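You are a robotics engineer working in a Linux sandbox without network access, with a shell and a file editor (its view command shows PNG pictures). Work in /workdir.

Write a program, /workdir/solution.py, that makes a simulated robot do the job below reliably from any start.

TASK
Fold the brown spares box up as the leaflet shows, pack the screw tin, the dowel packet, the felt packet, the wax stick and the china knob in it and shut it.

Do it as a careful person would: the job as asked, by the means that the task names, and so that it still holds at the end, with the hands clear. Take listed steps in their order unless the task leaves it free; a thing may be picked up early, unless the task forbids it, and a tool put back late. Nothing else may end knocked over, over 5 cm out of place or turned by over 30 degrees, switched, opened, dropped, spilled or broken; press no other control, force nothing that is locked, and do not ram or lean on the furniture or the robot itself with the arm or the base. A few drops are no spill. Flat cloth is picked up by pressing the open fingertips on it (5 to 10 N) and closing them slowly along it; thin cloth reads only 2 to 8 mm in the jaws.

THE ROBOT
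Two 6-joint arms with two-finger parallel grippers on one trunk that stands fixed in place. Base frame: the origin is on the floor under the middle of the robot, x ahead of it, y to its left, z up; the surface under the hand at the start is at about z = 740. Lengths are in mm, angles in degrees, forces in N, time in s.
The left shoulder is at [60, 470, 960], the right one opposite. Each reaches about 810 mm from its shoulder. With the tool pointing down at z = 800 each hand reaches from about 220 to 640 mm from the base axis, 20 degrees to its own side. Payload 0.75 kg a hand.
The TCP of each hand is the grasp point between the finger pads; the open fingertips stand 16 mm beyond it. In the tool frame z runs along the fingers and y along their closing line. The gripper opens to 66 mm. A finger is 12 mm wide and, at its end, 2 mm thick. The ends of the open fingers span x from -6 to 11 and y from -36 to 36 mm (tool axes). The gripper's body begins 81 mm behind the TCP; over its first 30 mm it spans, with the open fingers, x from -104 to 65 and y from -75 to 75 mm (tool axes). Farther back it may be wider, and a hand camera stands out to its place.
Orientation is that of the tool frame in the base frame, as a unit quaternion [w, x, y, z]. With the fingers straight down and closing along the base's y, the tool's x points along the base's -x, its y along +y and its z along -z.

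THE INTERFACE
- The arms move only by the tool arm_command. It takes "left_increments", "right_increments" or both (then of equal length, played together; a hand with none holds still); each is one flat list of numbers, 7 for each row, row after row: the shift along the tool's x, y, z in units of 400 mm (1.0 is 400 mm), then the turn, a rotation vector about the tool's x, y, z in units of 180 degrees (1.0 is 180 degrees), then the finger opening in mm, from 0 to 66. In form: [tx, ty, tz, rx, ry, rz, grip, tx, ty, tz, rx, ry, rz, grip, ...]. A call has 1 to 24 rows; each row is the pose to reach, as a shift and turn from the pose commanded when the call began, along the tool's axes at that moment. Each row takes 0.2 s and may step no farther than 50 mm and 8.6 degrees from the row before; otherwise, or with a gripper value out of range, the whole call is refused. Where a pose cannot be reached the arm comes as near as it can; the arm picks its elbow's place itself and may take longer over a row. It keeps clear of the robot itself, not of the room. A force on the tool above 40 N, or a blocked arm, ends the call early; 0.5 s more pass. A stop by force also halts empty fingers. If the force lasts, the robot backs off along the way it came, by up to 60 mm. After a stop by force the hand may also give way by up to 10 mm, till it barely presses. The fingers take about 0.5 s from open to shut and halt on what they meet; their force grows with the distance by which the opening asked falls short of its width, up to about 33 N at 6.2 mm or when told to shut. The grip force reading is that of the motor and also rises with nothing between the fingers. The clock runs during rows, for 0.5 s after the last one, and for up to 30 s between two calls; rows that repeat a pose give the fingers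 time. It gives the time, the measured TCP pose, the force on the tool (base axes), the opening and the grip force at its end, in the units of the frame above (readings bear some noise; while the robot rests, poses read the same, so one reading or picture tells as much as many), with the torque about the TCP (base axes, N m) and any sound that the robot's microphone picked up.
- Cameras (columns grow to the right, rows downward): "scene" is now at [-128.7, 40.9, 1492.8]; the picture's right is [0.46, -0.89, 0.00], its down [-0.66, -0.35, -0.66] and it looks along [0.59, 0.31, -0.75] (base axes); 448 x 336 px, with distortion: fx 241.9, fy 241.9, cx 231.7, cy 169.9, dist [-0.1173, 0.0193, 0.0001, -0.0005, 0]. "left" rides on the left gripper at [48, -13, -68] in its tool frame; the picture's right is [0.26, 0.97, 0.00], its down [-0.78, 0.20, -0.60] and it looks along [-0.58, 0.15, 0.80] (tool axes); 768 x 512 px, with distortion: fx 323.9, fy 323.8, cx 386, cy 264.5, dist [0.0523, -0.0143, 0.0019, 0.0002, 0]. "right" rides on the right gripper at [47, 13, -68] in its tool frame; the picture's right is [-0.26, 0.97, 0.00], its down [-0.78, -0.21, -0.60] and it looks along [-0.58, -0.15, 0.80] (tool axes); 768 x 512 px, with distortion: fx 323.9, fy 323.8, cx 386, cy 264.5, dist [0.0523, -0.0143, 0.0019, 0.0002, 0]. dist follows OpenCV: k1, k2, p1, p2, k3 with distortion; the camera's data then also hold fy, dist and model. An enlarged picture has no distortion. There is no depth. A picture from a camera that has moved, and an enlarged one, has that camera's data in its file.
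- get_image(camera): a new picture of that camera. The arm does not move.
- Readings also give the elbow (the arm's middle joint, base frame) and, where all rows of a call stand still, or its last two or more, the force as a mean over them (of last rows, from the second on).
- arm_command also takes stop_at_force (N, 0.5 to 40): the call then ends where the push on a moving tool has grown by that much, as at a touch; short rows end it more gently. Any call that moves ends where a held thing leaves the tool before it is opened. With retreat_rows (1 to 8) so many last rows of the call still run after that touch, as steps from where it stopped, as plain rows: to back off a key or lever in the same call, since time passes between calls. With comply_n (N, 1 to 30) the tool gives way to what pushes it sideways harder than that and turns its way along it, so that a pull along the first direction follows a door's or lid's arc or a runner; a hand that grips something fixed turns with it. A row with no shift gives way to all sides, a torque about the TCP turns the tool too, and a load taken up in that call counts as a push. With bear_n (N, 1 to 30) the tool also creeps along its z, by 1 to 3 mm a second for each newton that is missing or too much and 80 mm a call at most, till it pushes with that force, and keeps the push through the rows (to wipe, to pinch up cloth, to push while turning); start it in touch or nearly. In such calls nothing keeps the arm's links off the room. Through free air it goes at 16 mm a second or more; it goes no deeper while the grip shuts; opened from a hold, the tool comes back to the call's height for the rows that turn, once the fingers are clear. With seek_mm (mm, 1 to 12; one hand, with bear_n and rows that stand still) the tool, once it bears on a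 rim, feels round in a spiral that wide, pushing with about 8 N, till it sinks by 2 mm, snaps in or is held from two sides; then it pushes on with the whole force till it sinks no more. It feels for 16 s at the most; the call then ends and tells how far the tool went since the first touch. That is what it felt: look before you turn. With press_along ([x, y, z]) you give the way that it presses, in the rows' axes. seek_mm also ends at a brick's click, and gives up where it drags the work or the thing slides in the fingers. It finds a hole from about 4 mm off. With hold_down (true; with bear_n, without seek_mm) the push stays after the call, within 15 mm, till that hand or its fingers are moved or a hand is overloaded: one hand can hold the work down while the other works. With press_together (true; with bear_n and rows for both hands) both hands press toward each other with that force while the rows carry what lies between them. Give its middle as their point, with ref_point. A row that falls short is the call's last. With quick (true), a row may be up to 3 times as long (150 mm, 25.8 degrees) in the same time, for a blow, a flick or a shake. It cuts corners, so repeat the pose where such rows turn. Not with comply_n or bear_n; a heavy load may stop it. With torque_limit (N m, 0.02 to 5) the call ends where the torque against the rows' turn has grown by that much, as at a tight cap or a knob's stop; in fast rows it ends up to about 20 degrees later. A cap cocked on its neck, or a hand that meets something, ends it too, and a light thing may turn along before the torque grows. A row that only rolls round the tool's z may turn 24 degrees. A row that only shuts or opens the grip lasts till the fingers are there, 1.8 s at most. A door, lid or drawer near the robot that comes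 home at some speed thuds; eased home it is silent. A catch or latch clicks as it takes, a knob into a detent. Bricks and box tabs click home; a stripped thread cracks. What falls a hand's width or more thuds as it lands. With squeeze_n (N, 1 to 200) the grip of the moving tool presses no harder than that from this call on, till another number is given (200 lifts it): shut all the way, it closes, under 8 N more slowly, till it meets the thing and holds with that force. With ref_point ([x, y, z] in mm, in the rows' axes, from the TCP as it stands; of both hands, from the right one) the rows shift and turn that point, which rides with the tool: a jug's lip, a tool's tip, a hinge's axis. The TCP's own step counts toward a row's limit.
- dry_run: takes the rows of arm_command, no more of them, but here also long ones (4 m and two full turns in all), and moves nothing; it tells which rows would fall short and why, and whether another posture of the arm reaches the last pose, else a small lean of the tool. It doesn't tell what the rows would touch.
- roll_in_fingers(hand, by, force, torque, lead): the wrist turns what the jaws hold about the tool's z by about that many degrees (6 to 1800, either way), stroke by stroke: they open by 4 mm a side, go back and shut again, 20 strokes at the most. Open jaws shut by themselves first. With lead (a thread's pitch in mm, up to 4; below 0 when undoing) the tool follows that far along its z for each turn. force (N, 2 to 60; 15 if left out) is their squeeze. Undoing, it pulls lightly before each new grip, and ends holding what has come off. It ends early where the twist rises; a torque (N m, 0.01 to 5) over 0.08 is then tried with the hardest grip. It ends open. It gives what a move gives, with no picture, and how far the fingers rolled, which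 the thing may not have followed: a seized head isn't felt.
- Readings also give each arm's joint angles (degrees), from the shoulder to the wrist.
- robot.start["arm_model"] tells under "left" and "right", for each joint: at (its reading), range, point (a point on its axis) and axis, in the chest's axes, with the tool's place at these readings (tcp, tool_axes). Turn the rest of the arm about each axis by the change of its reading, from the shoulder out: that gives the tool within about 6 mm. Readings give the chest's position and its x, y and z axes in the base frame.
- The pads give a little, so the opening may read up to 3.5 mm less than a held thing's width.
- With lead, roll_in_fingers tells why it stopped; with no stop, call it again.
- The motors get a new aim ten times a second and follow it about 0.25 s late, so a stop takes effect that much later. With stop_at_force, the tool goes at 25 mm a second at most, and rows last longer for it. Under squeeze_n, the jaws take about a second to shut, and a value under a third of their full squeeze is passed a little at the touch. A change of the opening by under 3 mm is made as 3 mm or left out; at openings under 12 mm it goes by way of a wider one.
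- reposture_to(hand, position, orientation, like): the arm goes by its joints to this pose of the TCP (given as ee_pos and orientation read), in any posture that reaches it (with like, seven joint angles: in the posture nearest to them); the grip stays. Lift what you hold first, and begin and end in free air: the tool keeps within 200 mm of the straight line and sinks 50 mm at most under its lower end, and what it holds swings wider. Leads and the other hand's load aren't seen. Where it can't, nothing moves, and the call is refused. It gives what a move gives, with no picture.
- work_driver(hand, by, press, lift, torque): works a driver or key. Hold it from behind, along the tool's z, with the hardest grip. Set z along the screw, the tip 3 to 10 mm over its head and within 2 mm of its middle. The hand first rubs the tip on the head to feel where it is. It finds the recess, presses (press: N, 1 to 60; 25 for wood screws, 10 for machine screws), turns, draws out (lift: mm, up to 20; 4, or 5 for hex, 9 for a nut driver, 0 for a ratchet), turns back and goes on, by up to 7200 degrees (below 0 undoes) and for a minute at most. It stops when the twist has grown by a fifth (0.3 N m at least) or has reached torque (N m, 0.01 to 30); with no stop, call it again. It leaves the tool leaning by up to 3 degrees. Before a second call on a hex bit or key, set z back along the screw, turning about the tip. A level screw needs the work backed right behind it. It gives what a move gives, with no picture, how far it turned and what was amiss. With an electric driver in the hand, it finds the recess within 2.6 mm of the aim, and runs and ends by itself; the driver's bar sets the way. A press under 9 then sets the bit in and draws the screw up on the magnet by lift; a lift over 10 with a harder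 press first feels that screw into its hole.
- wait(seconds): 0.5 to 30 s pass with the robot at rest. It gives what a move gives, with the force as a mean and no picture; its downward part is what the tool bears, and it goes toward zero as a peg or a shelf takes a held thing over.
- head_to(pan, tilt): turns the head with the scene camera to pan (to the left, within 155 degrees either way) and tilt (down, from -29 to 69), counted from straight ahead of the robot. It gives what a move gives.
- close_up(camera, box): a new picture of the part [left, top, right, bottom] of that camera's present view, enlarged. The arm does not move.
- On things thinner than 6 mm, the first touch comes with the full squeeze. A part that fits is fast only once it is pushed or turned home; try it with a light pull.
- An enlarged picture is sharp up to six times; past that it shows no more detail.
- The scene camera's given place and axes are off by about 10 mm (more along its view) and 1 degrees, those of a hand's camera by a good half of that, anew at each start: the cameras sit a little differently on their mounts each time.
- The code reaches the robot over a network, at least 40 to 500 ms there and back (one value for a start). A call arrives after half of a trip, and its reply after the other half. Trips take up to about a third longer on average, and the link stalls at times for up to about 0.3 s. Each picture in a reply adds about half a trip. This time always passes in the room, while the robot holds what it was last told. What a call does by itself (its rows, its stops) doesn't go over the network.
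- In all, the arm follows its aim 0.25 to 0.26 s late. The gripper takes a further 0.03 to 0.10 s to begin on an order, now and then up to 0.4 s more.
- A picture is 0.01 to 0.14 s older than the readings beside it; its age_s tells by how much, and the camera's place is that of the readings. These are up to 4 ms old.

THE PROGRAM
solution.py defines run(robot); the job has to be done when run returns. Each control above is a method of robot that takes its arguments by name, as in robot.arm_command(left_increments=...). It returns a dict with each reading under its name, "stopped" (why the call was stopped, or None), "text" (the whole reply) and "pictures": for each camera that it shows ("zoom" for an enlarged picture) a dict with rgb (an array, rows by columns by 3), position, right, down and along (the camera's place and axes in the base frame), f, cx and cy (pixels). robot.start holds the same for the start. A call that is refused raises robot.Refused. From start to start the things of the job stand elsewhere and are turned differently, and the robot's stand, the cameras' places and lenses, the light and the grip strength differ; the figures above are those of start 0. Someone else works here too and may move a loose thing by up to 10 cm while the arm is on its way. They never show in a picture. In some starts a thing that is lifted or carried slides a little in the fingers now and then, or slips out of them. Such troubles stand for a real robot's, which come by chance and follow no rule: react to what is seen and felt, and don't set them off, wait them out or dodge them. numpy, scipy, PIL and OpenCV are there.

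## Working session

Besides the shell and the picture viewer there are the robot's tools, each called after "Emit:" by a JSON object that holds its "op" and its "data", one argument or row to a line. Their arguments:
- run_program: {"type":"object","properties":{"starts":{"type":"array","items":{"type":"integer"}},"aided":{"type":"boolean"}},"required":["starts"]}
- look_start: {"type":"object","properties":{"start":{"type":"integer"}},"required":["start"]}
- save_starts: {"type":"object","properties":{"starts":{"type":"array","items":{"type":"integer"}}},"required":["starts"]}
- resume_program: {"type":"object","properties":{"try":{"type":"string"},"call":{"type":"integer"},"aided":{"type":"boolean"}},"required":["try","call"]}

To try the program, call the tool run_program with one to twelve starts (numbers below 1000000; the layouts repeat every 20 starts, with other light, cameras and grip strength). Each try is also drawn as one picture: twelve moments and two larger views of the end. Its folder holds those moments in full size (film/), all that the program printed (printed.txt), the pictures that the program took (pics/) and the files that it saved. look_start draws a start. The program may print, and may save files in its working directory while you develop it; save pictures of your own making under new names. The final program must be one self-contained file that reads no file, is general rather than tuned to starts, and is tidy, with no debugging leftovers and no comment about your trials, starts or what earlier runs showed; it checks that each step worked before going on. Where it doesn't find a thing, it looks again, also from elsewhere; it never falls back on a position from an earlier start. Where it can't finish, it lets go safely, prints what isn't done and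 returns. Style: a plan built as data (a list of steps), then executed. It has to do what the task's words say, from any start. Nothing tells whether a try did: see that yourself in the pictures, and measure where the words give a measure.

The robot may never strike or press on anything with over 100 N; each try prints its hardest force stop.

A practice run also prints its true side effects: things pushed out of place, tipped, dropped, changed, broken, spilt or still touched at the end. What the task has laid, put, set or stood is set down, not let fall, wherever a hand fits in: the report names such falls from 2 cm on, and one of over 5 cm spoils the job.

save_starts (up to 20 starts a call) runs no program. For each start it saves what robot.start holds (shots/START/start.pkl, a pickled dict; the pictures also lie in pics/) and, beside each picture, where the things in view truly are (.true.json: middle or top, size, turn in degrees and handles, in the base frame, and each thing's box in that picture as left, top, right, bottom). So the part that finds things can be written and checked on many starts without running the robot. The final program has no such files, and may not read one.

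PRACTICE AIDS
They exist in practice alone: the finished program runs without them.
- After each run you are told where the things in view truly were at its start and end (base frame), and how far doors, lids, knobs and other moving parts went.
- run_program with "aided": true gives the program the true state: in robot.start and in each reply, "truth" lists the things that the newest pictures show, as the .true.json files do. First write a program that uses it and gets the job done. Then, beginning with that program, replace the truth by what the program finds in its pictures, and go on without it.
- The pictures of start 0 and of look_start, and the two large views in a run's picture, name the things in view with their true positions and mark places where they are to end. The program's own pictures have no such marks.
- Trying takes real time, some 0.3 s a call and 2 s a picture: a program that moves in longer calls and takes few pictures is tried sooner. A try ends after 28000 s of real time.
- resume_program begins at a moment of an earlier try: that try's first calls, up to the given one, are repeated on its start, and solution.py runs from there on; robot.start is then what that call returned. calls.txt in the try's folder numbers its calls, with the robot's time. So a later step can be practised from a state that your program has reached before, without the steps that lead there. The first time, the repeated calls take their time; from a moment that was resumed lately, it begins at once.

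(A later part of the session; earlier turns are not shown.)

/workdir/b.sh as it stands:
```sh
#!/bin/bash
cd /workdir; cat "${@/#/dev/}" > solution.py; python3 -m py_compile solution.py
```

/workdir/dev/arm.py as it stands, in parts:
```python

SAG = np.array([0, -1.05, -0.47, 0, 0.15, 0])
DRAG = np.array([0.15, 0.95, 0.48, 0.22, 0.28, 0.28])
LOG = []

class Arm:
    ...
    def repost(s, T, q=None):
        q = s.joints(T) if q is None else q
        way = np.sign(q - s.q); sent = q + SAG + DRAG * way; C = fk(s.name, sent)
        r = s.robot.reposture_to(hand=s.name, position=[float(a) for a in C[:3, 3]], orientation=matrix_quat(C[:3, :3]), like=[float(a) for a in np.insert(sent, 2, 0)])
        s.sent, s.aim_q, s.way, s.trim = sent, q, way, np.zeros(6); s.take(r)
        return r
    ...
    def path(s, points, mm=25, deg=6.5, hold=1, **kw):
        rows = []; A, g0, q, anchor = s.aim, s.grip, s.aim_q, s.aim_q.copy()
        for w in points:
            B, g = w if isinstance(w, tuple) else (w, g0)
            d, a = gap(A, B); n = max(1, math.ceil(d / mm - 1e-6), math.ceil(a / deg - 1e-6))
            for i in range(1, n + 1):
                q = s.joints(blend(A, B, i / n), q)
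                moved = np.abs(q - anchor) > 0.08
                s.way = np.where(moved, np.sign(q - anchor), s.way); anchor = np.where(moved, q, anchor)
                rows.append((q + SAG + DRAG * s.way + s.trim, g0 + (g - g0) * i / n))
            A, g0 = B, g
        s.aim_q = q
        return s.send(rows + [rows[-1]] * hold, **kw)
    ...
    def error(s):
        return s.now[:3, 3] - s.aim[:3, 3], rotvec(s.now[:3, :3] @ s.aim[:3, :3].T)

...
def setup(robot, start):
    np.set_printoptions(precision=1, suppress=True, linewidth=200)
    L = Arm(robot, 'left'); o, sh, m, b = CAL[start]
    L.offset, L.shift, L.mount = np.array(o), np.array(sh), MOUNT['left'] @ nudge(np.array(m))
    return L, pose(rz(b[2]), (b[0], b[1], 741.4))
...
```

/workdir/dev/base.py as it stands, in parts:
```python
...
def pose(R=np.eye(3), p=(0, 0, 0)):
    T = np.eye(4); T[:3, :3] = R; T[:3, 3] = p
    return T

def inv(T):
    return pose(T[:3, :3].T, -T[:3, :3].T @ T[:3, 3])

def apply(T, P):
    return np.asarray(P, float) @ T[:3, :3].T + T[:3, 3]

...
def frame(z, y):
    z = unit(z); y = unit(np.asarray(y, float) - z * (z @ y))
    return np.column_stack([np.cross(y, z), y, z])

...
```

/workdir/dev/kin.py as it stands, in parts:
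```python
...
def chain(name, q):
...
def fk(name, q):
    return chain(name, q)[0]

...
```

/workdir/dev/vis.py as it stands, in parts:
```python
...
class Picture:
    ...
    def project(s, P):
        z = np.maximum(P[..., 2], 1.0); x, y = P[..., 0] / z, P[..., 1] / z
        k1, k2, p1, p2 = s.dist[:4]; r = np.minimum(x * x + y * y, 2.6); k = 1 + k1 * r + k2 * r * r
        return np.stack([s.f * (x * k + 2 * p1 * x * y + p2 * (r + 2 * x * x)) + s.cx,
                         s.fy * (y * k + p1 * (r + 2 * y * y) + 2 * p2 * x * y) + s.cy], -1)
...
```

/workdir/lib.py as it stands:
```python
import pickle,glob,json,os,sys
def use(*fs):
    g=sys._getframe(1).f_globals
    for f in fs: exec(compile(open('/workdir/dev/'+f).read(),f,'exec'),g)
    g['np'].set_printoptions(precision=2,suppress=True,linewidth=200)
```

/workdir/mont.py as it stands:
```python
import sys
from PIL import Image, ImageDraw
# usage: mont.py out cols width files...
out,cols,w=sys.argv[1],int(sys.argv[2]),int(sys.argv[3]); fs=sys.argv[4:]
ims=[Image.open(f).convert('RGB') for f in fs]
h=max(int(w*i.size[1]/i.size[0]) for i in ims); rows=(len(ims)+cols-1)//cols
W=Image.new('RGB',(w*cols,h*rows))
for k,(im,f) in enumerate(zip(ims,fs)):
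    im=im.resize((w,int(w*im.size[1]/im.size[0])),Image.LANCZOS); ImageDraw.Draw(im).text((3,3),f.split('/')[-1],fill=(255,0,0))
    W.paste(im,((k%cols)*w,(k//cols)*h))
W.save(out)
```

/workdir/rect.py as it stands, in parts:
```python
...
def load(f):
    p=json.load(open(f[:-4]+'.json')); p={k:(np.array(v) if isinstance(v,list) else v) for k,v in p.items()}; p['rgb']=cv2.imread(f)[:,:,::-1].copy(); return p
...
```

```bash
cd /workdir; cat > t6.py <<'E'
from lib import *; use('base.py','kin.py')
G=pickle.load(open(sys.argv[1],'rb'))
sent,q,way,aim,F,M=[np.array([g[k] for g in G]) for k in range(6)]
def grav(q):
    T,P,A=chain('left',q); m=[(P[1]*.5+P[2]*.5,.8,1),(P[2]*.5+P[3]*.5,.7,2),(P[3]*.6+T[:3,3]*.4,.8,5)]
    return np.array([sum(np.cross(p-P[j],[0,0,-9.81*w])@A[j]/1000 for p,w,l in m if l>=j) for j in range(6)])
g=np.array([grav(a) for a in q]); lag=sent-q
tau=[]
for a,f,m in zip(q,F,M):
    T,P,A=chain('left',a); tau.append(np.cross(A,T[:3,3]-P)@f/1000+A@m)
tau=np.array(tau)
for j in range(6):
    A=np.c_[np.ones(len(q)),g[:,j],way[:,j],way[:,j]*abs(g[:,j])]
    c=np.linalg.lstsq(A,lag[:,j],rcond=None)[0]; A2=np.c_[np.ones(len(q)),lag[:,j],g[:,j]]; c2=np.linalg.lstsq(A2,tau[:,j],rcond=None)[0]
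    print(j,'lag',c.round(3),np.std(lag[:,j]-A@c).round(2),'tau',c2.round(3),np.std(tau[:,j]-A2@c2).round(3),'g',g[:,j].mean().round(2),g[:,j].std().round(2))
e=np.array([fk('left',a)[:3,3]-fk('left',b)[:3,3] for a,b in zip(q,aim)])
for k in range(5): print(k,e[k::5].mean(0),e[k::5].std(0))
for k in range(1,26): print(k%5,(aim[k]-aim[k-1])[:3],(q[k]-q[k-1])[:3],lag[k],F[k])
E
python3 t6.py runs/008_start1/log.pkl
```

```text
0 lag [0.01 0.   0.19 0.  ] 0.11 tau [ 0.02 -0.22  0.  ] 0.247 g 0.0 0.0
1 lag [-0.15 -0.17  0.42  0.09] 0.14 tau [-0.26 -0.04  0.07] 0.368 g 5.61 1.33
2 lag [-0.02 -0.14  0.43 -0.01] 0.22 tau [-0.06 -1.7  -0.21] 0.523 g 2.64 0.35
3 lag [ 0.   -0.51  0.15  0.13] 0.19 tau [-0.02 -0.01  0.12] 0.112 g 0.0 0.13
4 lag [ 0.02 -0.56  0.22  0.01] 0.21 tau [-0.06  0.64  0.51] 0.52 g -0.08 0.12
5 lag [ 0.04 -0.    0.18  0.  ] 0.24 tau [-0.    0.01 -0.  ] 0.023 g -0.0 0.0
0 [ 0.17 -0.08 -0.01] [1.18 0.69 1.62]
1 [ 0.14  0.17 -0.32] [0.89 0.88 1.98]
2 [ 0.32  0.2  -0.25] [1.   0.75 2.28]
3 [ 0.11  0.1  -0.61] [1.04 0.52 1.9 ]
4 [ 0.12 -0.17 -0.21] [1.28 0.82 2.19]
1 [ 4.82 -2.16  1.55] [ 4.73 -2.28  1.62] [ 0.22 -1.2   0.11  0.04  0.44  0.3 ] [ 2.3  1.5 -0.6]
2 [-2.35  0.05  0.51] [-1.92 -0.03  0.59] [-0.51 -1.12  0.03  0.61  0.56 -0.52] [ 2.7  0.2 -1.6]
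3 [ 0.75  0.53 -0.74] [ 0.43  1.03 -0.5 ] [ 0.11  0.29 -1.16  0.17  0.61  0.06] [-2.3 -0.1  0.1]
4 [ 0.23 -0.22  0.16] [ 0.19 -0.54 -0.05] [ 0.15 -1.29  0.   -0.03  0.12 -0.09] [ 1.7  1.8 -1.1]
0 [ 21.85  30.68 -28.42] [ 22.11  31.42 -28.57] [-0.11 -0.14 -0.81  0.33 -0.06 -0.4 ] [-3.2  0.3  1.1]
1 [ 1.14  0.28 -4.67] [ 0.83  0.56 -4.93] [ 0.19 -0.42 -0.55  0.18 -0.1   0.19] [-2.5  1.4 -0.3]
2 [-0.11 -0.94 -1.  ] [-0.09 -1.03 -1.05] [-0.13 -2.23 -0.5   0.1  -0.07  0.12] [-0.8  0.2 -1. ]
3 [ 0.46 -0.14 -0.22] [ 0.45 -0.06 -0.27] [ 0.18 -2.31 -0.45  0.09 -0.    0.23] [ 0.1 -0.7 -1.6]
4 [-0.01  0.21 -0.2 ] [ 0.02  0.24 -0.16] [ 0.14 -0.44 -0.49  0.18 -0.06 -0.2 ] [-3.3  0.5  0.4]
0 [10.28  2.92 -5.87] [10.2   2.71 -5.49] [ 0.22 -0.23 -0.86  0.12  0.36  0.02] [-3.2  1.3  0.1]
1 [ 2.69 -1.53  0.84] [ 2.55 -1.6   0.97] [ 0.36 -2.06 -0.04 -0.17  0.44  0.33] [ 3.7 -0.4 -1.2]
2 [ 1.31 -1.45  1.26] [ 1.42 -1.32  1.  ] [ 0.26 -2.19  0.23 -0.14 -0.25  0.42] [ 3.4 -0.6 -0.9]
3 [-0.03  0.63 -0.47] [ 0.14  0.27 -0.09] [ 0.09  0.07 -1.12  0.15  0.57 -0.24] [-2.4  1.1 -0.4]
4 [-0.15  0.08 -0.44] [-0.13  0.32 -0.8 ] [-0.23 -0.17 -0.76  0.34  0.08 -0.23] [-3.1  0.2 -0.8]
0 [ 10.77  34.18 -58.9 ] [ 10.76  34.21 -58.28] [-0.22 -0.2  -1.39 -0.21  0.64  0.17] [-7.   2.7 -0.8]
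1 [ 1.33 -8.63 14.34] [ 1.33 -8.11 14.2 ] [ 0.09 -2.62 -0.29 -0.21  0.09  0.08] [ 5.3 -2.8 -0.9]
2 [ 0.73 -1.49  2.15] [ 0.66 -1.25  1.58] [ 0.16 -2.86  0.28 -0.2  -0.33  0.24] [ 5.2 -3.  -0.9]
3 [-0.3  -0.53  0.53] [-0.2  -0.94  1.13] [-0.24 -2.45 -0.32 -0.12  0.2  -0.26] [ 4.3 -3.7  0.3]
4 [-0.06  0.07 -0.27] [-0.14 -0.03 -0.64] [-0.16 -2.35 -0.91 -0.54  0.45  0.26] [-1.5  1.2 -2.6]
0 [-38.36 -33.59  73.09] [-38.38 -34.16  72.61] [-0.14 -1.79  0.54 -0.25 -0.3   0.21] [ 2.6  0.  -2.1]
1 [-0.98 -2.9   1.99] [-0.83 -3.12  2.31] [-0.28 -1.57  0.21  0.06 -0.27 -0.15] [ 3.1 -0.8 -1.5]
2 [-0.79  0.66 -2.61] [-0.98  1.09 -2.81] [-0.08 -0.1  -0.55 -0.19  0.13  0.06] [-2.  -0.6  1.3]
3 [-0.83  0.2  -0.82] [-0.71  0.11 -0.41] [-0.21 -0.01 -0.95  0.32  0.61 -0.34] [-2.4 -0.6 -0.1]
4 [ 0.16 -0.27  0.15] [ 0.21 -0.63  0.11] [ 0.04 -1.55  0.05 -0.02  0.05 -0.17] [ 2.  -0.1 -1. ]
0 [ -5.17   9.33 -23.3 ] [ -5.32   9.65 -23.38] [-0.11  0.03 -0.83 -0.18  0.08  0.62] [-3. -1.  0.]
```

```bash
cd /workdir; cat >> t6.py <<'E'
print('----')
R=[]
for j in range(6):
    A=np.c_[np.ones(len(q)),g[:,j],way[:,j],way[:,j]*abs(g[:,j])]
    c=np.linalg.lstsq(A,lag[:,j],rcond=None)[0]; r=lag[:,j]-A@c; R.append(r)
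    print(j,[round(np.corrcoef(r[k:],r[:-k])[0,1],2) for k in (1,2,3,5,10)],[round((r*way[:,j])[k::5].mean(),2) for k in range(5)],[round(r[k::5].std(),2) for k in range(5)])
R=np.array(R).T; print(np.corrcoef(R.T))
e=np.array([fk('left',a+r)[:3,3]-fk('left',a)[:3,3] for a,r in zip(q,R)]); print(e.std(0))
E
python3 t6.py runs/008_start1/log.pkl | sed -n '/----/,$p'
```

```text
----
0 [np.float64(0.24), np.float64(0.06), np.float64(0.15), np.float64(0.13), np.float64(0.14)] [np.float64(-0.02), np.float64(0.06), np.float64(0.02), np.float64(-0.02), np.float64(-0.04)] [np.float64(0.13), np.float64(0.13), np.float64(0.11), np.float64(0.09), np.float64(0.11)]
1 [np.float64(0.25), np.float64(0.02), np.float64(0.06), np.float64(-0.22), np.float64(-0.07)] [np.float64(-0.01), np.float64(-0.02), np.float64(0.05), np.float64(0.03), np.float64(-0.04)] [np.float64(0.1), np.float64(0.13), np.float64(0.17), np.float64(0.15), np.float64(0.12)]
2 [np.float64(0.23), np.float64(0.01), np.float64(0.07), np.float64(-0.21), np.float64(0.09)] [np.float64(0.05), np.float64(-0.04), np.float64(0.02), np.float64(0.01), np.float64(-0.05)] [np.float64(0.28), np.float64(0.19), np.float64(0.19), np.float64(0.22), np.float64(0.19)]
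3 [np.float64(0.24), np.float64(0.06), np.float64(0.16), np.float64(0.0), np.float64(-0.03)] [np.float64(-0.07), np.float64(0.02), np.float64(0.06), np.float64(0.01), np.float64(-0.03)] [np.float64(0.19), np.float64(0.17), np.float64(0.22), np.float64(0.15), np.float64(0.22)]
4 [np.float64(0.01), np.float64(-0.03), np.float64(0.1), np.float64(-0.05), np.float64(0.06)] [np.float64(0.04), np.float64(-0.02), np.float64(0.02), np.float64(0.03), np.float64(-0.06)] [np.float64(0.24), np.float64(0.22), np.float64(0.19), np.float64(0.21), np.float64(0.2)]
5 [np.float64(0.14), np.float64(-0.04), np.float64(0.02), np.float64(0.06), np.float64(0.11)] [np.float64(-0.06), np.float64(0.08), np.float64(0.0), np.float64(-0.02), np.float64(-0.0)] [np.float64(0.3), np.float64(0.24), np.float64(0.24), np.float64(0.15), np.float64(0.27)]
[[ 1.   -0.05 -0.07 -0.55 -0.09  0.64]
 [-0.05  1.   -0.71 -0.08  0.48 -0.03]
 [-0.07 -0.71  1.    0.06 -0.67  0.  ]
 [-0.55 -0.08  0.06  1.    0.16 -0.66]
 [-0.09  0.48 -0.67  0.16  1.   -0.13]
 [ 0.64 -0.03  0.   -0.66 -0.13  1.  ]]
[0.81 0.65 0.72]
```

```bash
cd /workdir; python3 - <<'E'
s=open('dev/arm.py').read()
s=s.replace("""SAG = np.array([0, -1.05, -0.47, 0, 0.15, 0])
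DRAG = np.array([0.15, 0.95, 0.48, 0.22, 0.28, 0.28])
""",'''def weight_torques(name, q):
    T, P, A = chain(name, q)
    masses = [((P[1] + P[2]) / 2, 0.8, 1), ((P[2] + P[3]) / 2, 0.7, 2), (0.6 * P[3] + 0.4 * T[:3, 3], 0.8, 5)]
    return np.array([sum(-9.81e-3 * m * ((p - P[j])[1] * A[j][0] - (p - P[j])[0] * A[j][1]) for p, m, link in masses if link >= j) for j in range(6)])

def lead(name, q, way):
    """How far the joints must be told beyond q to get there, against their sag and friction."""
    g = weight_torques(name, q)
    return (np.array([0, -.15, 0, 0, 0, 0]) - np.array([0, .17, .145, .5, .55, 0]) * g
            + way * (np.array([.19, .42, .41, .17, .22, .18]) + np.array([0, .09, 0, 0, 0, 0]) * np.abs(g)))
''')
s=s.replace("q + SAG + DRAG * way","q + lead(s.name, q, way)").replace("q + SAG + DRAG * s.way","q + lead(s.name, q, s.way)")
s+='''
def truth(r):
    return {t['name'].replace('brown spares box ', ''): t for t in r.get('truth', [])}
def show(L, tag, B=None, r=None):
    T = truth(r or L.r); b = T.get('brown spares box', {})
    ang = {''.join(w[0] for w in n.split()) + ('d' if n == 'lid' else ''): t['now'] for n, t in T.items() if 'now' in t and abs(t['now']) > .4}
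    print(tag, 'err', L.error()[0], 'w', L.width, 'gf', L.r[L.name + '_finger_force'], 'F', L.force, 'box', b.get('centre'), b.get('yaw'), b.get('tilt'), ang, {k: v for k, v in L.r.items() if 'sound' in k or 'heard' in k} or '')
def peek(robot, box=None):
    r = robot.get_image(camera='scene') if box is None else robot.close_up(camera='scene', box=box)
    return r
def zoom_at(robot, P, size=110):
    p = Picture(robot.start['pictures']['scene']); u, v = p.project(apply(inv(p.given), P))
    return robot.close_up(camera='scene', box=[int(u - size / 2), int(v - size * .375), int(u + size / 2), int(v + size * .375)])
def at(R, point, target):
    return pose(R, np.asarray(target, float) - R @ np.asarray(point, float))
'''
open('dev/arm.py','w').write(s)
E
cat > dev/e1.py <<'E'
def run(robot):
    L,B=setup(robot,1)
    o=-X; h=np.array([-96.4,0,1.4])
    def P(a,w,dz=0,d=4):
        R=frame(-Z*math.cos(math.radians(a))+o*math.sin(math.radians(a)),o)
        return B@at(R,(3.3,-w/2-.8,16),h-o*d+Z*dz),w
    L.repost(P(-2.6,66,60)[0])
    L.path([P(-2.6,66,8)]); show(L,'hover')
    for dz in (2,0,-2,-4,-6): L.path([P(-2.6,66,dz)],mm=3); show(L,f'dz{dz}')
    zoom_at(robot,apply(B,h))
    L.path([P(-2.6,62,-6),P(-2.6,57,-6)],mm=1,hold=3); show(L,'pinch')
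    for a in (3,10,20,30,40):
        L.path([P(a,57,-6)],deg=2); show(L,f'a{a}')
        if a in(10,30): zoom_at(robot,apply(B,h))
    L.path([P(40,66,-6)],hold=3); show(L,'open')
    L.path([P(45,66,30)],hold=3); show(L,'up')
    L.path([P(0,66,100)],hold=3); show(L,'up',r=zoom_at(robot,apply(B,h)))
E
./b.sh base.py kin.py vis.py box.py arm.py e1.py
```

```text
(no output)
```

Emit:
{"op": "run_program", "data": {
  "starts": [1],
  "aided": true
}}

```text
start 1: the program ran to its end; ended at 28 s after 20 calls; force stops 0; side effects: none; picture: runs/009_start1/film.png
truly, at the start (base frame, mm): brown spares box middle [451.0, 396.0, 741.0], turned 6.0 degrees; screw tin middle [453.0, 96.0, 753.0], turned -96.0 degrees; brown spares box inside top [451.0, 397.0, 743.0], turned 6.0 degrees; dowel packet middle [359.0, 80.0, 753.0], turned -90.0 degrees; felt packet middle [442.0, 12.0, 752.0], turned -104.0 degrees; wax stick middle [347.0, -35.0, 752.0], turned -101.0 degrees; china knob middle [437.0, -66.0, 756.0], turned -96.0 degrees; flat grey tray middle [399.0, 18.0, 745.0], turned -96.0 degrees; brown spares box inner wall middle [469.0, 226.0, 741.0], turned to -0.0 degrees (shut 90.0, open 0.0); brown spares box left front ear middle [339.0, 276.0, 741.0], turned to -0.0 degrees (shut 90.0, open 0.0); brown spares box wall top middle [466.0, 256.0, 741.0], turned to -0.0 degrees (shut 90.0, open 0.0); brown spares box left side middle [328.0, 383.0, 741.0], turned to 0.0 degrees (shut 90.0, open 0.0); brown spares box front wall middle [463.0, 287.0, 741.0], turned to -0.0 degrees (shut 90.0, open 0.0); brown spares box left back ear middle [317.0, 490.0, 741.0], turned to 0.0 degrees (shut 90.0, open 0.0)
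truly, at the end (base frame, mm): brown spares box middle [457.0, 396.0, 742.0], turned 7.0 degrees; screw tin middle [453.0, 96.0, 753.0], turned -96.0 degrees; brown spares box inside top [457.0, 398.0, 743.0], turned 7.0 degrees; dowel packet middle [359.0, 80.0, 753.0], turned -90.0 degrees; felt packet middle [442.0, 12.0, 752.0], turned -104.0 degrees; wax stick middle [347.0, -35.0, 752.0], turned -101.0 degrees; china knob middle [437.0, -66.0, 756.0], turned -96.0 degrees; brown spares box left side middle [334.0, 381.0, 742.0], turned to -0.0 degrees (shut 90.0, open 0.0); brown spares box left back ear middle [321.0, 488.0, 742.0], turned to 0.0 degrees (shut 90.0, open 0.0); brown spares box left front ear middle [347.0, 274.0, 742.0], turned to 0.0 degrees (shut 90.0, open 0.0); brown spares box back wall middle [444.0, 504.0, 742.0], turned to -0.0 degrees (shut 90.0, open 0.0); brown spares box front wall middle [470.0, 287.0, 742.0], turned to 0.0 degrees (shut 90.0, open 0.0); brown spares box wall top middle [474.0, 257.0, 742.0], turned to 0.0 degrees (shut 90.0, open 0.0); brown spares box left lid wing middle [319.0, 598.0, 742.0], turned to 0.0 degrees (shut 90.0, open 0.0); brown spares box inner wall middle [477.0, 227.0, 742.0], turned to 0.0 degrees (shut 90.0, open 0.0); flat grey tray middle [399.0, 18.0, 745.0], turned -96.0 degrees
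truly, parts that move: brown spares box inner wall turns from 90 (shut) to 0 (open) degrees: -0 at the start, -0 to -0 on the way, 0 at the end; brown spares box left front ear turns from 90 (shut) to 0 (open) degrees: -0 at the start, -0 to -0 on the way, 0 at the end; brown spares box wall top turns from 90 (shut) to 0 (open) degrees: -0 at the start, -0 to -0 on the way, 0 at the end; brown spares box left side turns from 90 (shut) to 0 (open) degrees: 0 at the start, 0 to 0 on the way, -0 at the end; brown spares box front wall turns from 90 (shut) to 0 (open) degrees: -0 at the start, -0 to -0 on the way, 0 at the end; brown spares box left back ear turns from 90 (shut) to 0 (open) degrees: 0 at the start, 0 to 0 on the way, 0 at the end; brown spares box back wall turns from 90 (shut) to 0 (open) degrees: -0 at the start, -0 to -0 on the way, -0 at the end; brown spares box left lid wing turns from 90 (shut) to 0 (open) degrees: 0 at the start, 0 to 0 on the way, 0 at the end
hover err [-1.   0.7  0. ] w 66.0 gf 0.0 F [1.3 0.5 0.7] box [451.0, 396.0, 741.0] 6.0 0 {} 
dz2 err [-1.6  0.8 -0.8] w 66.0 gf 0.0 F [0.  0.2 1.7] box [451.0, 396.0, 741.0] 6.0 0 {} 
dz0 err [-1.3  0.9  0.4] w 66.0 gf 0.0 F [-1.   1.2 11.9] box [452.0, 395.0, 741.0] 6.0 0 {} 
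dz-2 err [-1.1  0.9  2.3] w 66.0 gf 0.1 F [-1.7  2.4 23. ] box [452.0, 395.0, 742.0] 6.0 0 {} 
dz-4 err [-1.1  0.9  4.3] w 66.0 gf 0.1 F [-5.2  3.2 31.8] box [452.0, 395.0, 742.0] 6.0 0 {} 
dz-6 err [-1.1  0.9  6.3] w 66.0 gf 0.9 F [-7.8  3.1 38.5] box [452.0, 395.0, 742.0] 6.0 0 {} 
pinch err [ 3.7 -1.2  9.3] w 56.1 gf 0.4 F [-1.4  0.2  0.6] box [457.0, 396.0, 742.0] 7.0 0 {} 
a3 err [ 2.6 -1.2 10.4] w 56.1 gf 0.0 F [-2.6  0.3  1.5] box [457.0, 396.0, 742.0] 7.0 0 {} 
a10 err [ 2.  -1.3 10.7] w 56.1 gf 0.1 F [-3.1  0.3  0.7] box [457.0, 396.0, 742.0] 7.0 0 {} 
a20 err [ 1.9 -0.4 10.1] w 56.1 gf 0.0 F [-2.6  0.   1.2] box [457.0, 396.0, 742.0] 7.0 0 {} 
a30 err [ 2.4 -1.  10.2] w 56.1 gf 0.1 F [-2.8  0.1  1. ] box [457.0, 396.0, 742.0] 7.0 0 {} 
a40 err [ 2.4 -2.  11.2] w 56.1 gf 0.1 F [-3.2 -0.5  1.6] box [457.0, 396.0, 742.0] 7.0 0 {} 
open err [ 1.9 -2.  10.1] w 66.0 gf 0.0 F [ 2.7  0.1 -2.1] box [457.0, 396.0, 742.0] 7.0 0 {} 
up err [ 1.8 -1.7 11.1] w 66.0 gf 0.1 F [-0.5 -0.1 -0.5] box [457.0, 396.0, 742.0] 7.0 0 {} 
up err [ 1.6 -0.2 10.7] w 66.0 gf 0.0 F [ 3.5 -0.1 -0.5] box [457.0, 396.0, 742.0] 7.0 0 {}
```

```bash
cd /workdir; python3 - <<'E'
s=open('dev/arm.py').read()
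s=s.replace("""{k: v for k, v in L.r.items() if 'sound' in k or 'heard' in k} or '')""","""[l for l in L.r['text'].split('\\n') if not l.startswith(('left_','right_','time_s','chest','head pan','left joints allow','right joints allow'))] or '')""")
open('dev/arm.py','w').write(s)
E
cat > dev/e1.py <<'E'
def run(robot):
    L,B=setup(robot,1)
    o=-X; h=np.array([-96.4,0,1.4])
    def P(a,w,dz=0,d=4):
        R=frame(-Z*math.cos(math.radians(a))+o*math.sin(math.radians(a)),o)
        return B@at(R,(3.3,-w/2-.8,16),h-o*d+Z*dz),w
    L.repost(P(-2.6,66,60)[0])
    L.path([P(-2.6,66,8)]); show(L,'hover')
    for dz in (3,2,1,.5): L.path([P(-2.6,66,dz)],mm=3); show(L,f'dz{dz}')
    zoom_at(robot,apply(B,h),80)
    for w in (62,58,55): L.path([P(-2.6,w,.5)],mm=1,hold=1); show(L,'pinch')
    for a in (3,10,20,30,40):
        L.path([P(a,55,.5)],deg=2); show(L,f'a{a}')
        if a in(10,30): zoom_at(robot,apply(B,h),80)
    L.path([P(40,66,.5)],hold=3); show(L,'open')
    L.path([P(45,66,30)],hold=3); show(L,'up')
    L.path([P(0,66,100)],hold=3); show(L,'up',r=zoom_at(robot,apply(B,h),80))
E
./b.sh base.py kin.py vis.py box.py arm.py e1.py
```

```text
(no output)
```

Emit:
{"op": "run_program", "data": {
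  "starts": [1],
  "aided": true
}}

```text
start 1: the program ran to its end; ended at 27 s after 21 calls; force stops 0; side effects: none; picture: runs/010_start1/film.png
truly, at the start (base frame, mm): brown spares box middle [451.0, 396.0, 741.0], turned 6.0 degrees; screw tin middle [453.0, 96.0, 753.0], turned -96.0 degrees; brown spares box inside top [451.0, 397.0, 743.0], turned 6.0 degrees; dowel packet middle [359.0, 80.0, 753.0], turned -90.0 degrees; felt packet middle [442.0, 12.0, 752.0], turned -104.0 degrees; wax stick middle [347.0, -35.0, 752.0], turned -101.0 degrees; china knob middle [437.0, -66.0, 756.0], turned -96.0 degrees; flat grey tray middle [399.0, 18.0, 745.0], turned -96.0 degrees; brown spares box inner wall middle [469.0, 226.0, 741.0], turned to -0.0 degrees (shut 90.0, open 0.0); brown spares box left front ear middle [339.0, 276.0, 741.0], turned to -0.0 degrees (shut 90.0, open 0.0); brown spares box wall top middle [466.0, 256.0, 741.0], turned to -0.0 degrees (shut 90.0, open 0.0); brown spares box left side middle [328.0, 383.0, 741.0], turned to 0.0 degrees (shut 90.0, open 0.0); brown spares box front wall middle [463.0, 287.0, 741.0], turned to -0.0 degrees (shut 90.0, open 0.0); brown spares box left back ear middle [317.0, 490.0, 741.0], turned to 0.0 degrees (shut 90.0, open 0.0)
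truly, at the end (base frame, mm): brown spares box middle [457.0, 396.0, 742.0], turned 6.0 degrees; screw tin middle [453.0, 96.0, 753.0], turned -96.0 degrees; brown spares box inside top [457.0, 398.0, 743.0], turned 6.0 degrees; dowel packet middle [359.0, 80.0, 753.0], turned -90.0 degrees; felt packet middle [442.0, 12.0, 752.0], turned -104.0 degrees; wax stick middle [347.0, -35.0, 752.0], turned -101.0 degrees; china knob middle [437.0, -66.0, 756.0], turned -96.0 degrees; brown spares box left side middle [333.0, 382.0, 742.0], turned to 0.0 degrees (shut 90.0, open 0.0); brown spares box left back ear middle [321.0, 489.0, 742.0], turned to 0.0 degrees (shut 90.0, open 0.0); brown spares box left front ear middle [346.0, 275.0, 742.0], turned to 0.0 degrees (shut 90.0, open 0.0); brown spares box back wall middle [444.0, 504.0, 742.0], turned to 0.0 degrees (shut 90.0, open 0.0); brown spares box front wall middle [469.0, 287.0, 742.0], turned to 0.0 degrees (shut 90.0, open 0.0); brown spares box wall top middle [473.0, 257.0, 742.0], turned to -0.0 degrees (shut 90.0, open 0.0); brown spares box left lid wing middle [320.0, 598.0, 742.0], turned to 0.0 degrees (shut 90.0, open 0.0); brown spares box inner wall middle [476.0, 226.0, 742.0], turned to -0.0 degrees (shut 90.0, open 0.0); flat grey tray middle [399.0, 18.0, 745.0], turned -96.0 degrees
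truly, parts that move: brown spares box inner wall turns from 90 (shut) to 0 (open) degrees: -0 at the start, -0 to -0 on the way, -0 at the end; brown spares box left front ear turns from 90 (shut) to 0 (open) degrees: -0 at the start, -0 to -0 on the way, 0 at the end; brown spares box wall top turns from 90 (shut) to 0 (open) degrees: -0 at the start, -0 to -0 on the way, -0 at the end; brown spares box left side turns from 90 (shut) to 0 (open) degrees: 0 at the start, 0 to 0 on the way, 0 at the end; brown spares box front wall turns from 90 (shut) to 0 (open) degrees: -0 at the start, -0 to -0 on the way, 0 at the end; brown spares box left back ear turns from 90 (shut) to 0 (open) degrees: 0 at the start, 0 to 0 on the way, 0 at the end; brown spares box back wall turns from 90 (shut) to 0 (open) degrees: -0 at the start, -0 to -0 on the way, 0 at the end; brown spares box left lid wing turns from 90 (shut) to 0 (open) degrees: 0 at the start, 0 to 0 on the way, 0 at the end
hover err [-1.   0.7  0. ] w 66.0 gf 0.0 F [1.3 0.5 0.7] box [451.0, 396.0, 741.0] 6.0 0 {} 
dz3 err [-1.7  0.8 -0.7] w 66.0 gf 0.0 F [-0.3  0.3  1.7] box [451.0, 396.0, 741.0] 6.0 0 {} 
dz2 err [-1.6  0.7 -1.1] w 66.0 gf 0.0 F [ 0.1 -0.3  1.6] box [451.0, 396.0, 741.0] 6.0 0 {} 
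dz1 err [-1.8  0.8 -0.4] w 66.0 gf 0.0 F [ 0.6 -0.4  1.2] box [451.0, 396.0, 742.0] 6.0 0 {} 
dz0.5 err [-1.8  0.8  0. ] w 66.0 gf 0.0 F [-0.5  0.2  4. ] box [451.0, 396.0, 741.0] 6.0 0 {} 
pinch err [-0.5  0.4  0.1] w 61.5 gf 0.1 F [-3.4  1.4  5. ] box [452.0, 395.0, 741.0] 6.0 0 {} 
pinch err [0.3 0.  0.1] w 57.8 gf 0.0 F [-2.5  0.8  1.4] box [453.0, 395.0, 742.0] 6.0 0 {} 
pinch err [ 0.6  0.  -0.1] w 54.7 gf 0.0 F [-2.9  0.   3.4] box [456.0, 396.0, 742.0] 6.0 0 {} 
a3 err [ 0.1  0.2 -0. ] w 54.7 gf 0.1 F [-1.5  0.7 -0.1] box [456.0, 396.0, 742.0] 6.0 0 {} 
a10 err [0.1 0.1 0.7] w 54.7 gf 0.0 F [-3.2  0.6  1.2] box [456.0, 396.0, 742.0] 6.0 0 {} 
a20 err [-0.3  0.7  0.4] w 54.7 gf 0.1 F [-1.7  0.6  0.3] box [456.0, 396.0, 742.0] 6.0 0 {} 
a30 err [0.4 0.1 0.5] w 54.7 gf 0.1 F [-3.3  0.8  0.9] box [456.0, 396.0, 742.0] 6.0 0 {} 
a40 err [-0.2 -0.9  0.7] w 54.7 gf 0.0 F [-3.6  1.4  1.4] box [456.0, 396.0, 742.0] 6.0 0 {} 
open err [ 0.1 -0.8  0.5] w 65.6 gf 0.0 F [ 3.6 -0.3 -2.2] box [457.0, 396.0, 742.0] 6.0 0 {} 
up err [ 0.3 -0.3  1.8] w 65.6 gf 0.1 F [-1.4 -0.4 -1. ] box [457.0, 396.0, 742.0] 6.0 0 {} 
up err [0.2 0.3 0.5] w 65.6 gf 0.1 F [ 3.4 -0.3 -0.9] box [457.0, 396.0, 742.0] 6.0 0 {}
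```

```bash
cd /workdir; cat > dev/e1.py <<'E'
def run(robot):
    L,B=setup(robot,1)
    o=-X; h=np.array([-96.4,0,1.4])
    def P(a,w,dz=0,d=4):
        R=frame(-Z*math.cos(math.radians(a))+o*math.sin(math.radians(a)),o)
        return B@at(R,(3.3,-w/2-.8,16),h-o*d+Z*dz),w
    a0=-1.2; dz=-1.5
    L.repost(P(a0,66,60)[0])
    L.path([P(a0,66,8)])
    L.path([P(a0,66,dz)],mm=3); show(L,f'dz{dz}')
    for w in (62,58.5): L.path([P(a0,w,dz)],mm=1,hold=1); show(L,'pinch')
    for a in (3,10,20,30,40):
        L.path([P(a,58.5,dz)],deg=2); show(L,f'a{a}')
        if a in(10,30): zoom_at(robot,apply(B,h),80)
    L.path([P(40,66,dz)],hold=3); show(L,'open')
    L.path([P(45,66,30)],hold=3); show(L,'up')
    L.path([P(0,66,100)],hold=3); show(L,'up',r=zoom_at(robot,apply(B,h),80))
E
./b.sh base.py kin.py vis.py box.py arm.py e1.py
```

```text
(no output)
```

Emit:
{"op": "run_program", "data": {
  "starts": [1],
  "aided": true
}}

```text
start 1: the program ran to its end; ended at 23 s after 16 calls; force stops 0; side effects: none; picture: runs/011_start1/film.png
truly, at the start (base frame, mm): brown spares box middle [451.0, 396.0, 741.0], turned 6.0 degrees; screw tin middle [453.0, 96.0, 753.0], turned -96.0 degrees; brown spares box inside top [451.0, 397.0, 743.0], turned 6.0 degrees; dowel packet middle [359.0, 80.0, 753.0], turned -90.0 degrees; felt packet middle [442.0, 12.0, 752.0], turned -104.0 degrees; wax stick middle [347.0, -35.0, 752.0], turned -101.0 degrees; china knob middle [437.0, -66.0, 756.0], turned -96.0 degrees; flat grey tray middle [399.0, 18.0, 745.0], turned -96.0 degrees; brown spares box inner wall middle [469.0, 226.0, 741.0], turned to -0.0 degrees (shut 90.0, open 0.0); brown spares box left front ear middle [339.0, 276.0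, 741.0], turned to -0.0 degrees (shut 90.0, open 0.0); brown spares box wall top middle [466.0, 256.0, 741.0], turned to -0.0 degrees (shut 90.0, open 0.0); brown spares box left side middle [328.0, 383.0, 741.0], turned to 0.0 degrees (shut 90.0, open 0.0); brown spares box front wall middle [463.0, 287.0, 741.0], turned to -0.0 degrees (shut 90.0, open 0.0); brown spares box left back ear middle [317.0, 490.0, 741.0], turned to 0.0 degrees (shut 90.0, open 0.0)
truly, at the end (base frame, mm): brown spares box middle [453.0, 395.0, 742.0], turned 6.0 degrees; screw tin middle [453.0, 96.0, 753.0], turned -96.0 degrees; brown spares box inside top [453.0, 396.0, 743.0], turned 6.0 degrees; dowel packet middle [359.0, 80.0, 753.0], turned -90.0 degrees; felt packet middle [442.0, 12.0, 752.0], turned -104.0 degrees; wax stick middle [347.0, -35.0, 752.0], turned -101.0 degrees; china knob middle [437.0, -66.0, 756.0], turned -96.0 degrees; brown spares box left side middle [329.0, 381.0, 742.0], turned to 0.0 degrees (shut 90.0, open 0.0); brown spares box left back ear middle [318.0, 488.0, 742.0], turned to 0.0 degrees (shut 90.0, open 0.0); brown spares box left front ear middle [341.0, 275.0, 742.0], turned to 0.0 degrees (shut 90.0, open 0.0); brown spares box back wall middle [441.0, 503.0, 742.0], turned to 0.0 degrees (shut 90.0, open 0.0); brown spares box front wall middle [464.0, 286.0, 742.0], turned to 0.0 degrees (shut 90.0, open 0.0); brown spares box wall top middle [468.0, 255.0, 742.0], turned to -0.0 degrees (shut 90.0, open 0.0); brown spares box left lid wing middle [317.0, 598.0, 742.0], turned to 0.0 degrees (shut 90.0, open 0.0); brown spares box inner wall middle [471.0, 225.0, 742.0], turned to -0.0 degrees (shut 90.0, open 0.0); flat grey tray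 middle [399.0, 18.0, 745.0], turned -96.0 degrees
truly, parts that move: brown spares box inner wall turns from 90 (shut) to 0 (open) degrees: -0 at the start, -0 to -0 on the way, -0 at the end; brown spares box left front ear turns from 90 (shut) to 0 (open) degrees: -0 at the start, -0 to -0 on the way, 0 at the end; brown spares box wall top turns from 90 (shut) to 0 (open) degrees: -0 at the start, -0 to -0 on the way, -0 at the end; brown spares box left side turns from 90 (shut) to 0 (open) degrees: 0 at the start, 0 to 0 on the way, 0 at the end; brown spares box front wall turns from 90 (shut) to 0 (open) degrees: -0 at the start, -0 to -0 on the way, 0 at the end; brown spares box left back ear turns from 90 (shut) to 0 (open) degrees: 0 at the start, 0 to 0 on the way, 0 at the end; brown spares box back wall turns from 90 (shut) to 0 (open) degrees: -0 at the start, -0 to -0 on the way, 0 at the end; brown spares box left lid wing turns from 90 (shut) to 0 (open) degrees: 0 at the start, 0 to 0 on the way, 0 at the end
dz-1.5 err [-0.6  1.2  1.8] w 65.3 gf 0.0 F [-3.8  1.9 12.3] box [452.0, 395.0, 741.0] 6.0 0 {} 
pinch err [-0.9  0.9  1.9] w 61.2 gf 0.0 F [-7.5  2.1 13.7] box [451.0, 395.0, 741.0] 6.0 0 {} 
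pinch err [-0.1  0.6  2. ] w 57.5 gf 0.0 F [-6.8  1.6 11.7] box [452.0, 395.0, 741.0] 6.0 0 {} 
a3 err [0.1 0.2 1.9] w 57.5 gf 0.1 F [-5.8  2.3  7.8] box [452.0, 395.0, 741.0] 6.0 0 {} 
a10 err [0.2 0.4 1.9] w 57.5 gf 0.0 F [-4.6  1.5  6.5] box [453.0, 395.0, 741.0] 6.0 0 {} 
a20 err [0.2 0.3 1.8] w 57.5 gf 0.0 F [-2.9  2.1  5. ] box [453.0, 395.0, 741.0] 6.0 0 {} 
a30 err [0.9 0.1 2.1] w 57.5 gf 0.0 F [-4.   0.8  5.2] box [453.0, 395.0, 741.0] 6.0 0 {} 
a40 err [0.7 0.1 2.2] w 57.5 gf 0.1 F [-3.1  1.8  5.3] box [453.0, 395.0, 741.0] 6.0 0 {} 
open err [0.7 0.1 2.4] w 65.3 gf 0.1 F [ 3.9 -0.1  0.4] box [453.0, 395.0, 741.0] 6.0 0 {} 
up err [ 0.8 -0.1  1.2] w 65.6 gf 0.0 F [-0.5 -0.1 -2. ] box [453.0, 395.0, 742.0] 6.0 0 {} 
up err [0.5 0.5 1.7] w 65.6 gf 0.1 F [ 2.6 -0.3  0. ] box [453.0, 395.0, 742.0] 6.0 0 {}
```

```bash
cd /workdir; python3 mont.py v/m.png 3 448 runs/011_start1/pics/*zoom.png
```

```text
(no output)
```

View /workdir/v/m.png

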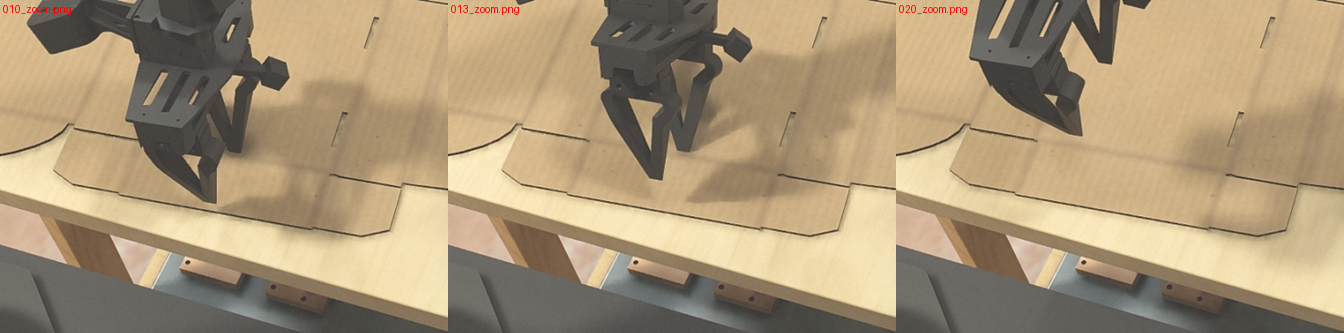

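```bash
cd /workdir; cat > dev/e1.py <<'E'
def run(robot):
    L,B=setup(robot,1)
    o=-X; h=np.array([-96.4,0,1.4])
    def P(a,w,dz=0,d=4,g=None):
        R=frame(-Z*math.cos(math.radians(a))+o*math.sin(math.radians(a)),o)
        return B@at(R,(3.3,-w/2-.8,16),h-o*d+Z*dz),(w if g is None else g)
    a0=-1.8; dz=-1.5
    L.repost(P(a0,66,60)[0])
    L.path([P(a0,66,8)])
    L.path([P(a0,66,dz)],mm=3); show(L,f'dz{dz}')
    L.path([P(a0,61,dz)],mm=1,hold=1); show(L,'pinch')
    L.path([P(a0,58.5,dz,g=0)],hold=6,squeeze_n=5); show(L,'pinch')
    robot.close_up(camera='left',box=[420,170,600,290])
    w=L.width
    for a in (3,10,20,30,40):
        L.path([P(a,w,dz,g=0)],deg=2); show(L,f'a{a}'); w=L.width
        if a in(10,30): zoom_at(robot,apply(B,h),80)
    L.path([P(40,66,dz)],hold=3); show(L,'open')
    L.path([P(45,66,30)],hold=3); show(L,'up')
    L.path([P(0,66,100)],hold=3); show(L,'up',r=zoom_at(robot,apply(B,h),80))
E
./b.sh base.py kin.py vis.py box.py arm.py e1.py
```

```text
(no output)
```

Emit:
{"op": "run_program", "data": {
  "starts": [1],
  "aided": true
}}

```text
start 1: the program ran to its end; ended at 26 s after 17 calls; force stops 0; side effects: none; picture: runs/012_start1/film.png
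truly, at the start (base frame, mm): brown spares box middle [451.0, 396.0, 741.0], turned 6.0 degrees; screw tin middle [453.0, 96.0, 753.0], turned -96.0 degrees; brown spares box inside top [451.0, 397.0, 743.0], turned 6.0 degrees; dowel packet middle [359.0, 80.0, 753.0], turned -90.0 degrees; felt packet middle [442.0, 12.0, 752.0], turned -104.0 degrees; wax stick middle [347.0, -35.0, 752.0], turned -101.0 degrees; china knob middle [437.0, -66.0, 756.0], turned -96.0 degrees; flat grey tray middle [399.0, 18.0, 745.0], turned -96.0 degrees; brown spares box inner wall middle [469.0, 226.0, 741.0], turned to -0.0 degrees (shut 90.0, open 0.0); brown spares box left front ear middle [339.0, 276.0, 741.0], turned to -0.0 degrees (shut 90.0, open 0.0); brown spares box wall top middle [466.0, 256.0, 741.0], turned to -0.0 degrees (shut 90.0, open 0.0); brown spares box left side middle [328.0, 383.0, 741.0], turned to 0.0 degrees (shut 90.0, open 0.0); brown spares box front wall middle [463.0, 287.0, 741.0], turned to -0.0 degrees (shut 90.0, open 0.0); brown spares box left back ear middle [317.0, 490.0, 741.0], turned to 0.0 degrees (shut 90.0, open 0.0)
truly, at the end (base frame, mm): brown spares box middle [460.0, 395.0, 742.0], turned 7.0 degrees; screw tin middle [453.0, 96.0, 753.0], turned -96.0 degrees; brown spares box inside top [459.0, 397.0, 743.0], turned 7.0 degrees; dowel packet middle [359.0, 80.0, 753.0], turned -90.0 degrees; felt packet middle [442.0, 12.0, 752.0], turned -104.0 degrees; wax stick middle [347.0, -35.0, 752.0], turned -101.0 degrees; china knob middle [437.0, -66.0, 756.0], turned -96.0 degrees; brown spares box left side middle [336.0, 381.0, 742.0], turned to 0.1 degrees (shut 90.0, open 0.0); brown spares box left back ear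 middle [324.0, 488.0, 742.0], turned to 0.1 degrees (shut 90.0, open 0.0); brown spares box left front ear middle [349.0, 274.0, 742.0], turned to 0.0 degrees (shut 90.0, open 0.0); brown spares box back wall middle [447.0, 504.0, 741.0], turned to -0.0 degrees (shut 90.0, open 0.0); brown spares box front wall middle [472.0, 287.0, 742.0], turned to 0.1 degrees (shut 90.0, open 0.0); brown spares box wall top middle [476.0, 256.0, 742.0], turned to 0.0 degrees (shut 90.0, open 0.0); brown spares box left lid wing middle [322.0, 598.0, 742.0], turned to 0.0 degrees (shut 90.0, open 0.0); brown spares box inner wall middle [479.0, 226.0, 742.0], turned to 0.0 degrees (shut 90.0, open 0.0); flat grey tray middle [399.0, 18.0, 745.0], turned -96.0 degrees
truly, parts that move: brown spares box inner wall turns from 90 (shut) to 0 (open) degrees: -0 at the start, -0 to -0 on the way, 0 at the end; brown spares box left front ear turns from 90 (shut) to 0 (open) degrees: -0 at the start, -0 to -0 on the way, 0 at the end; brown spares box wall top turns from 90 (shut) to 0 (open) degrees: -0 at the start, -0 to -0 on the way, 0 at the end; brown spares box left side turns from 90 (shut) to 0 (open) degrees: 0 at the start, 0 to 5.1 on the way, 0.1 at the end; brown spares box front wall turns from 90 (shut) to 0 (open) degrees: -0 at the start, -0 to 0.1 on the way, 0.1 at the end; brown spares box left back ear turns from 90 (shut) to 0 (open) degrees: 0 at the start, 0 to 0.1 on the way, 0.1 at the end; brown spares box back wall turns from 90 (shut) to 0 (open) degrees: -0 at the start, -0 to -0 on the way, -0 at the end; brown spares box left lid wing turns from 90 (shut) to 0 (open) degrees: 0 at the start, 0 to 0 on the way, 0 at the end
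dz-1.5 err [-0.7  1.2  1.9] w 65.3 gf 0.0 F [-4.3  0.4 12.2] box [452.0, 395.0, 741.0] 6.0 0 {} 
pinch err [0.1 0.5 1.7] w 61.5 gf 0.0 F [-6.6  1.4  9.7] box [453.0, 396.0, 741.0] 6.0 0 {} 
pinch err [0.9 0.4 1.8] w 57.1 gf 2.9 F [-5.3  1.1  9.1] box [453.0, 395.0, 741.0] 6.0 0 {} 
a3 err [0.5 0.4 1.9] w 56.8 gf 6.5 F [-6.3  1.5 10.6] box [453.0, 395.0, 741.0] 6.0 0 {'ls': 5.1} 
a10 err [1.5 0.1 0.9] w 41.8 gf 0.0 F [-1.8  0.8  0.6] box [453.0, 395.0, 742.0] 6.0 0 {} 
a20 err [-0.1  0.3  0. ] w 8.2 gf 0.0 F [-2.   0.1  0.7] box [453.0, 395.0, 742.0] 6.0 0 {} 
a30 err [ 0.5 -0.2  0.9] w 0.0 gf 0.1 F [-3.4  0.   1.4] box [453.0, 395.0, 742.0] 6.0 0 {} 
a40 err [-0.7 -0.6  1.9] w 0.0 gf 0.0 F [-4.5 -1.2  6.2] box [454.0, 395.0, 741.0] 6.0 0 {} 
open err [ 1.3 -0.6  2.4] w 66.0 gf 0.0 F [ 3.6 -0.4 -1.1] box [460.0, 395.0, 742.0] 7.0 0 {} 
up err [-0.2  1.   0.6] w 66.0 gf 0.0 F [-1.   0.6 -2.4] box [460.0, 395.0, 742.0] 7.0 0 {} 
up err [ 1.1 -0.7 -0.2] w 66.0 gf 0.1 F [ 2.1 -0.3 -0.5] box [460.0, 395.0, 742.0] 7.0 0 {}
```

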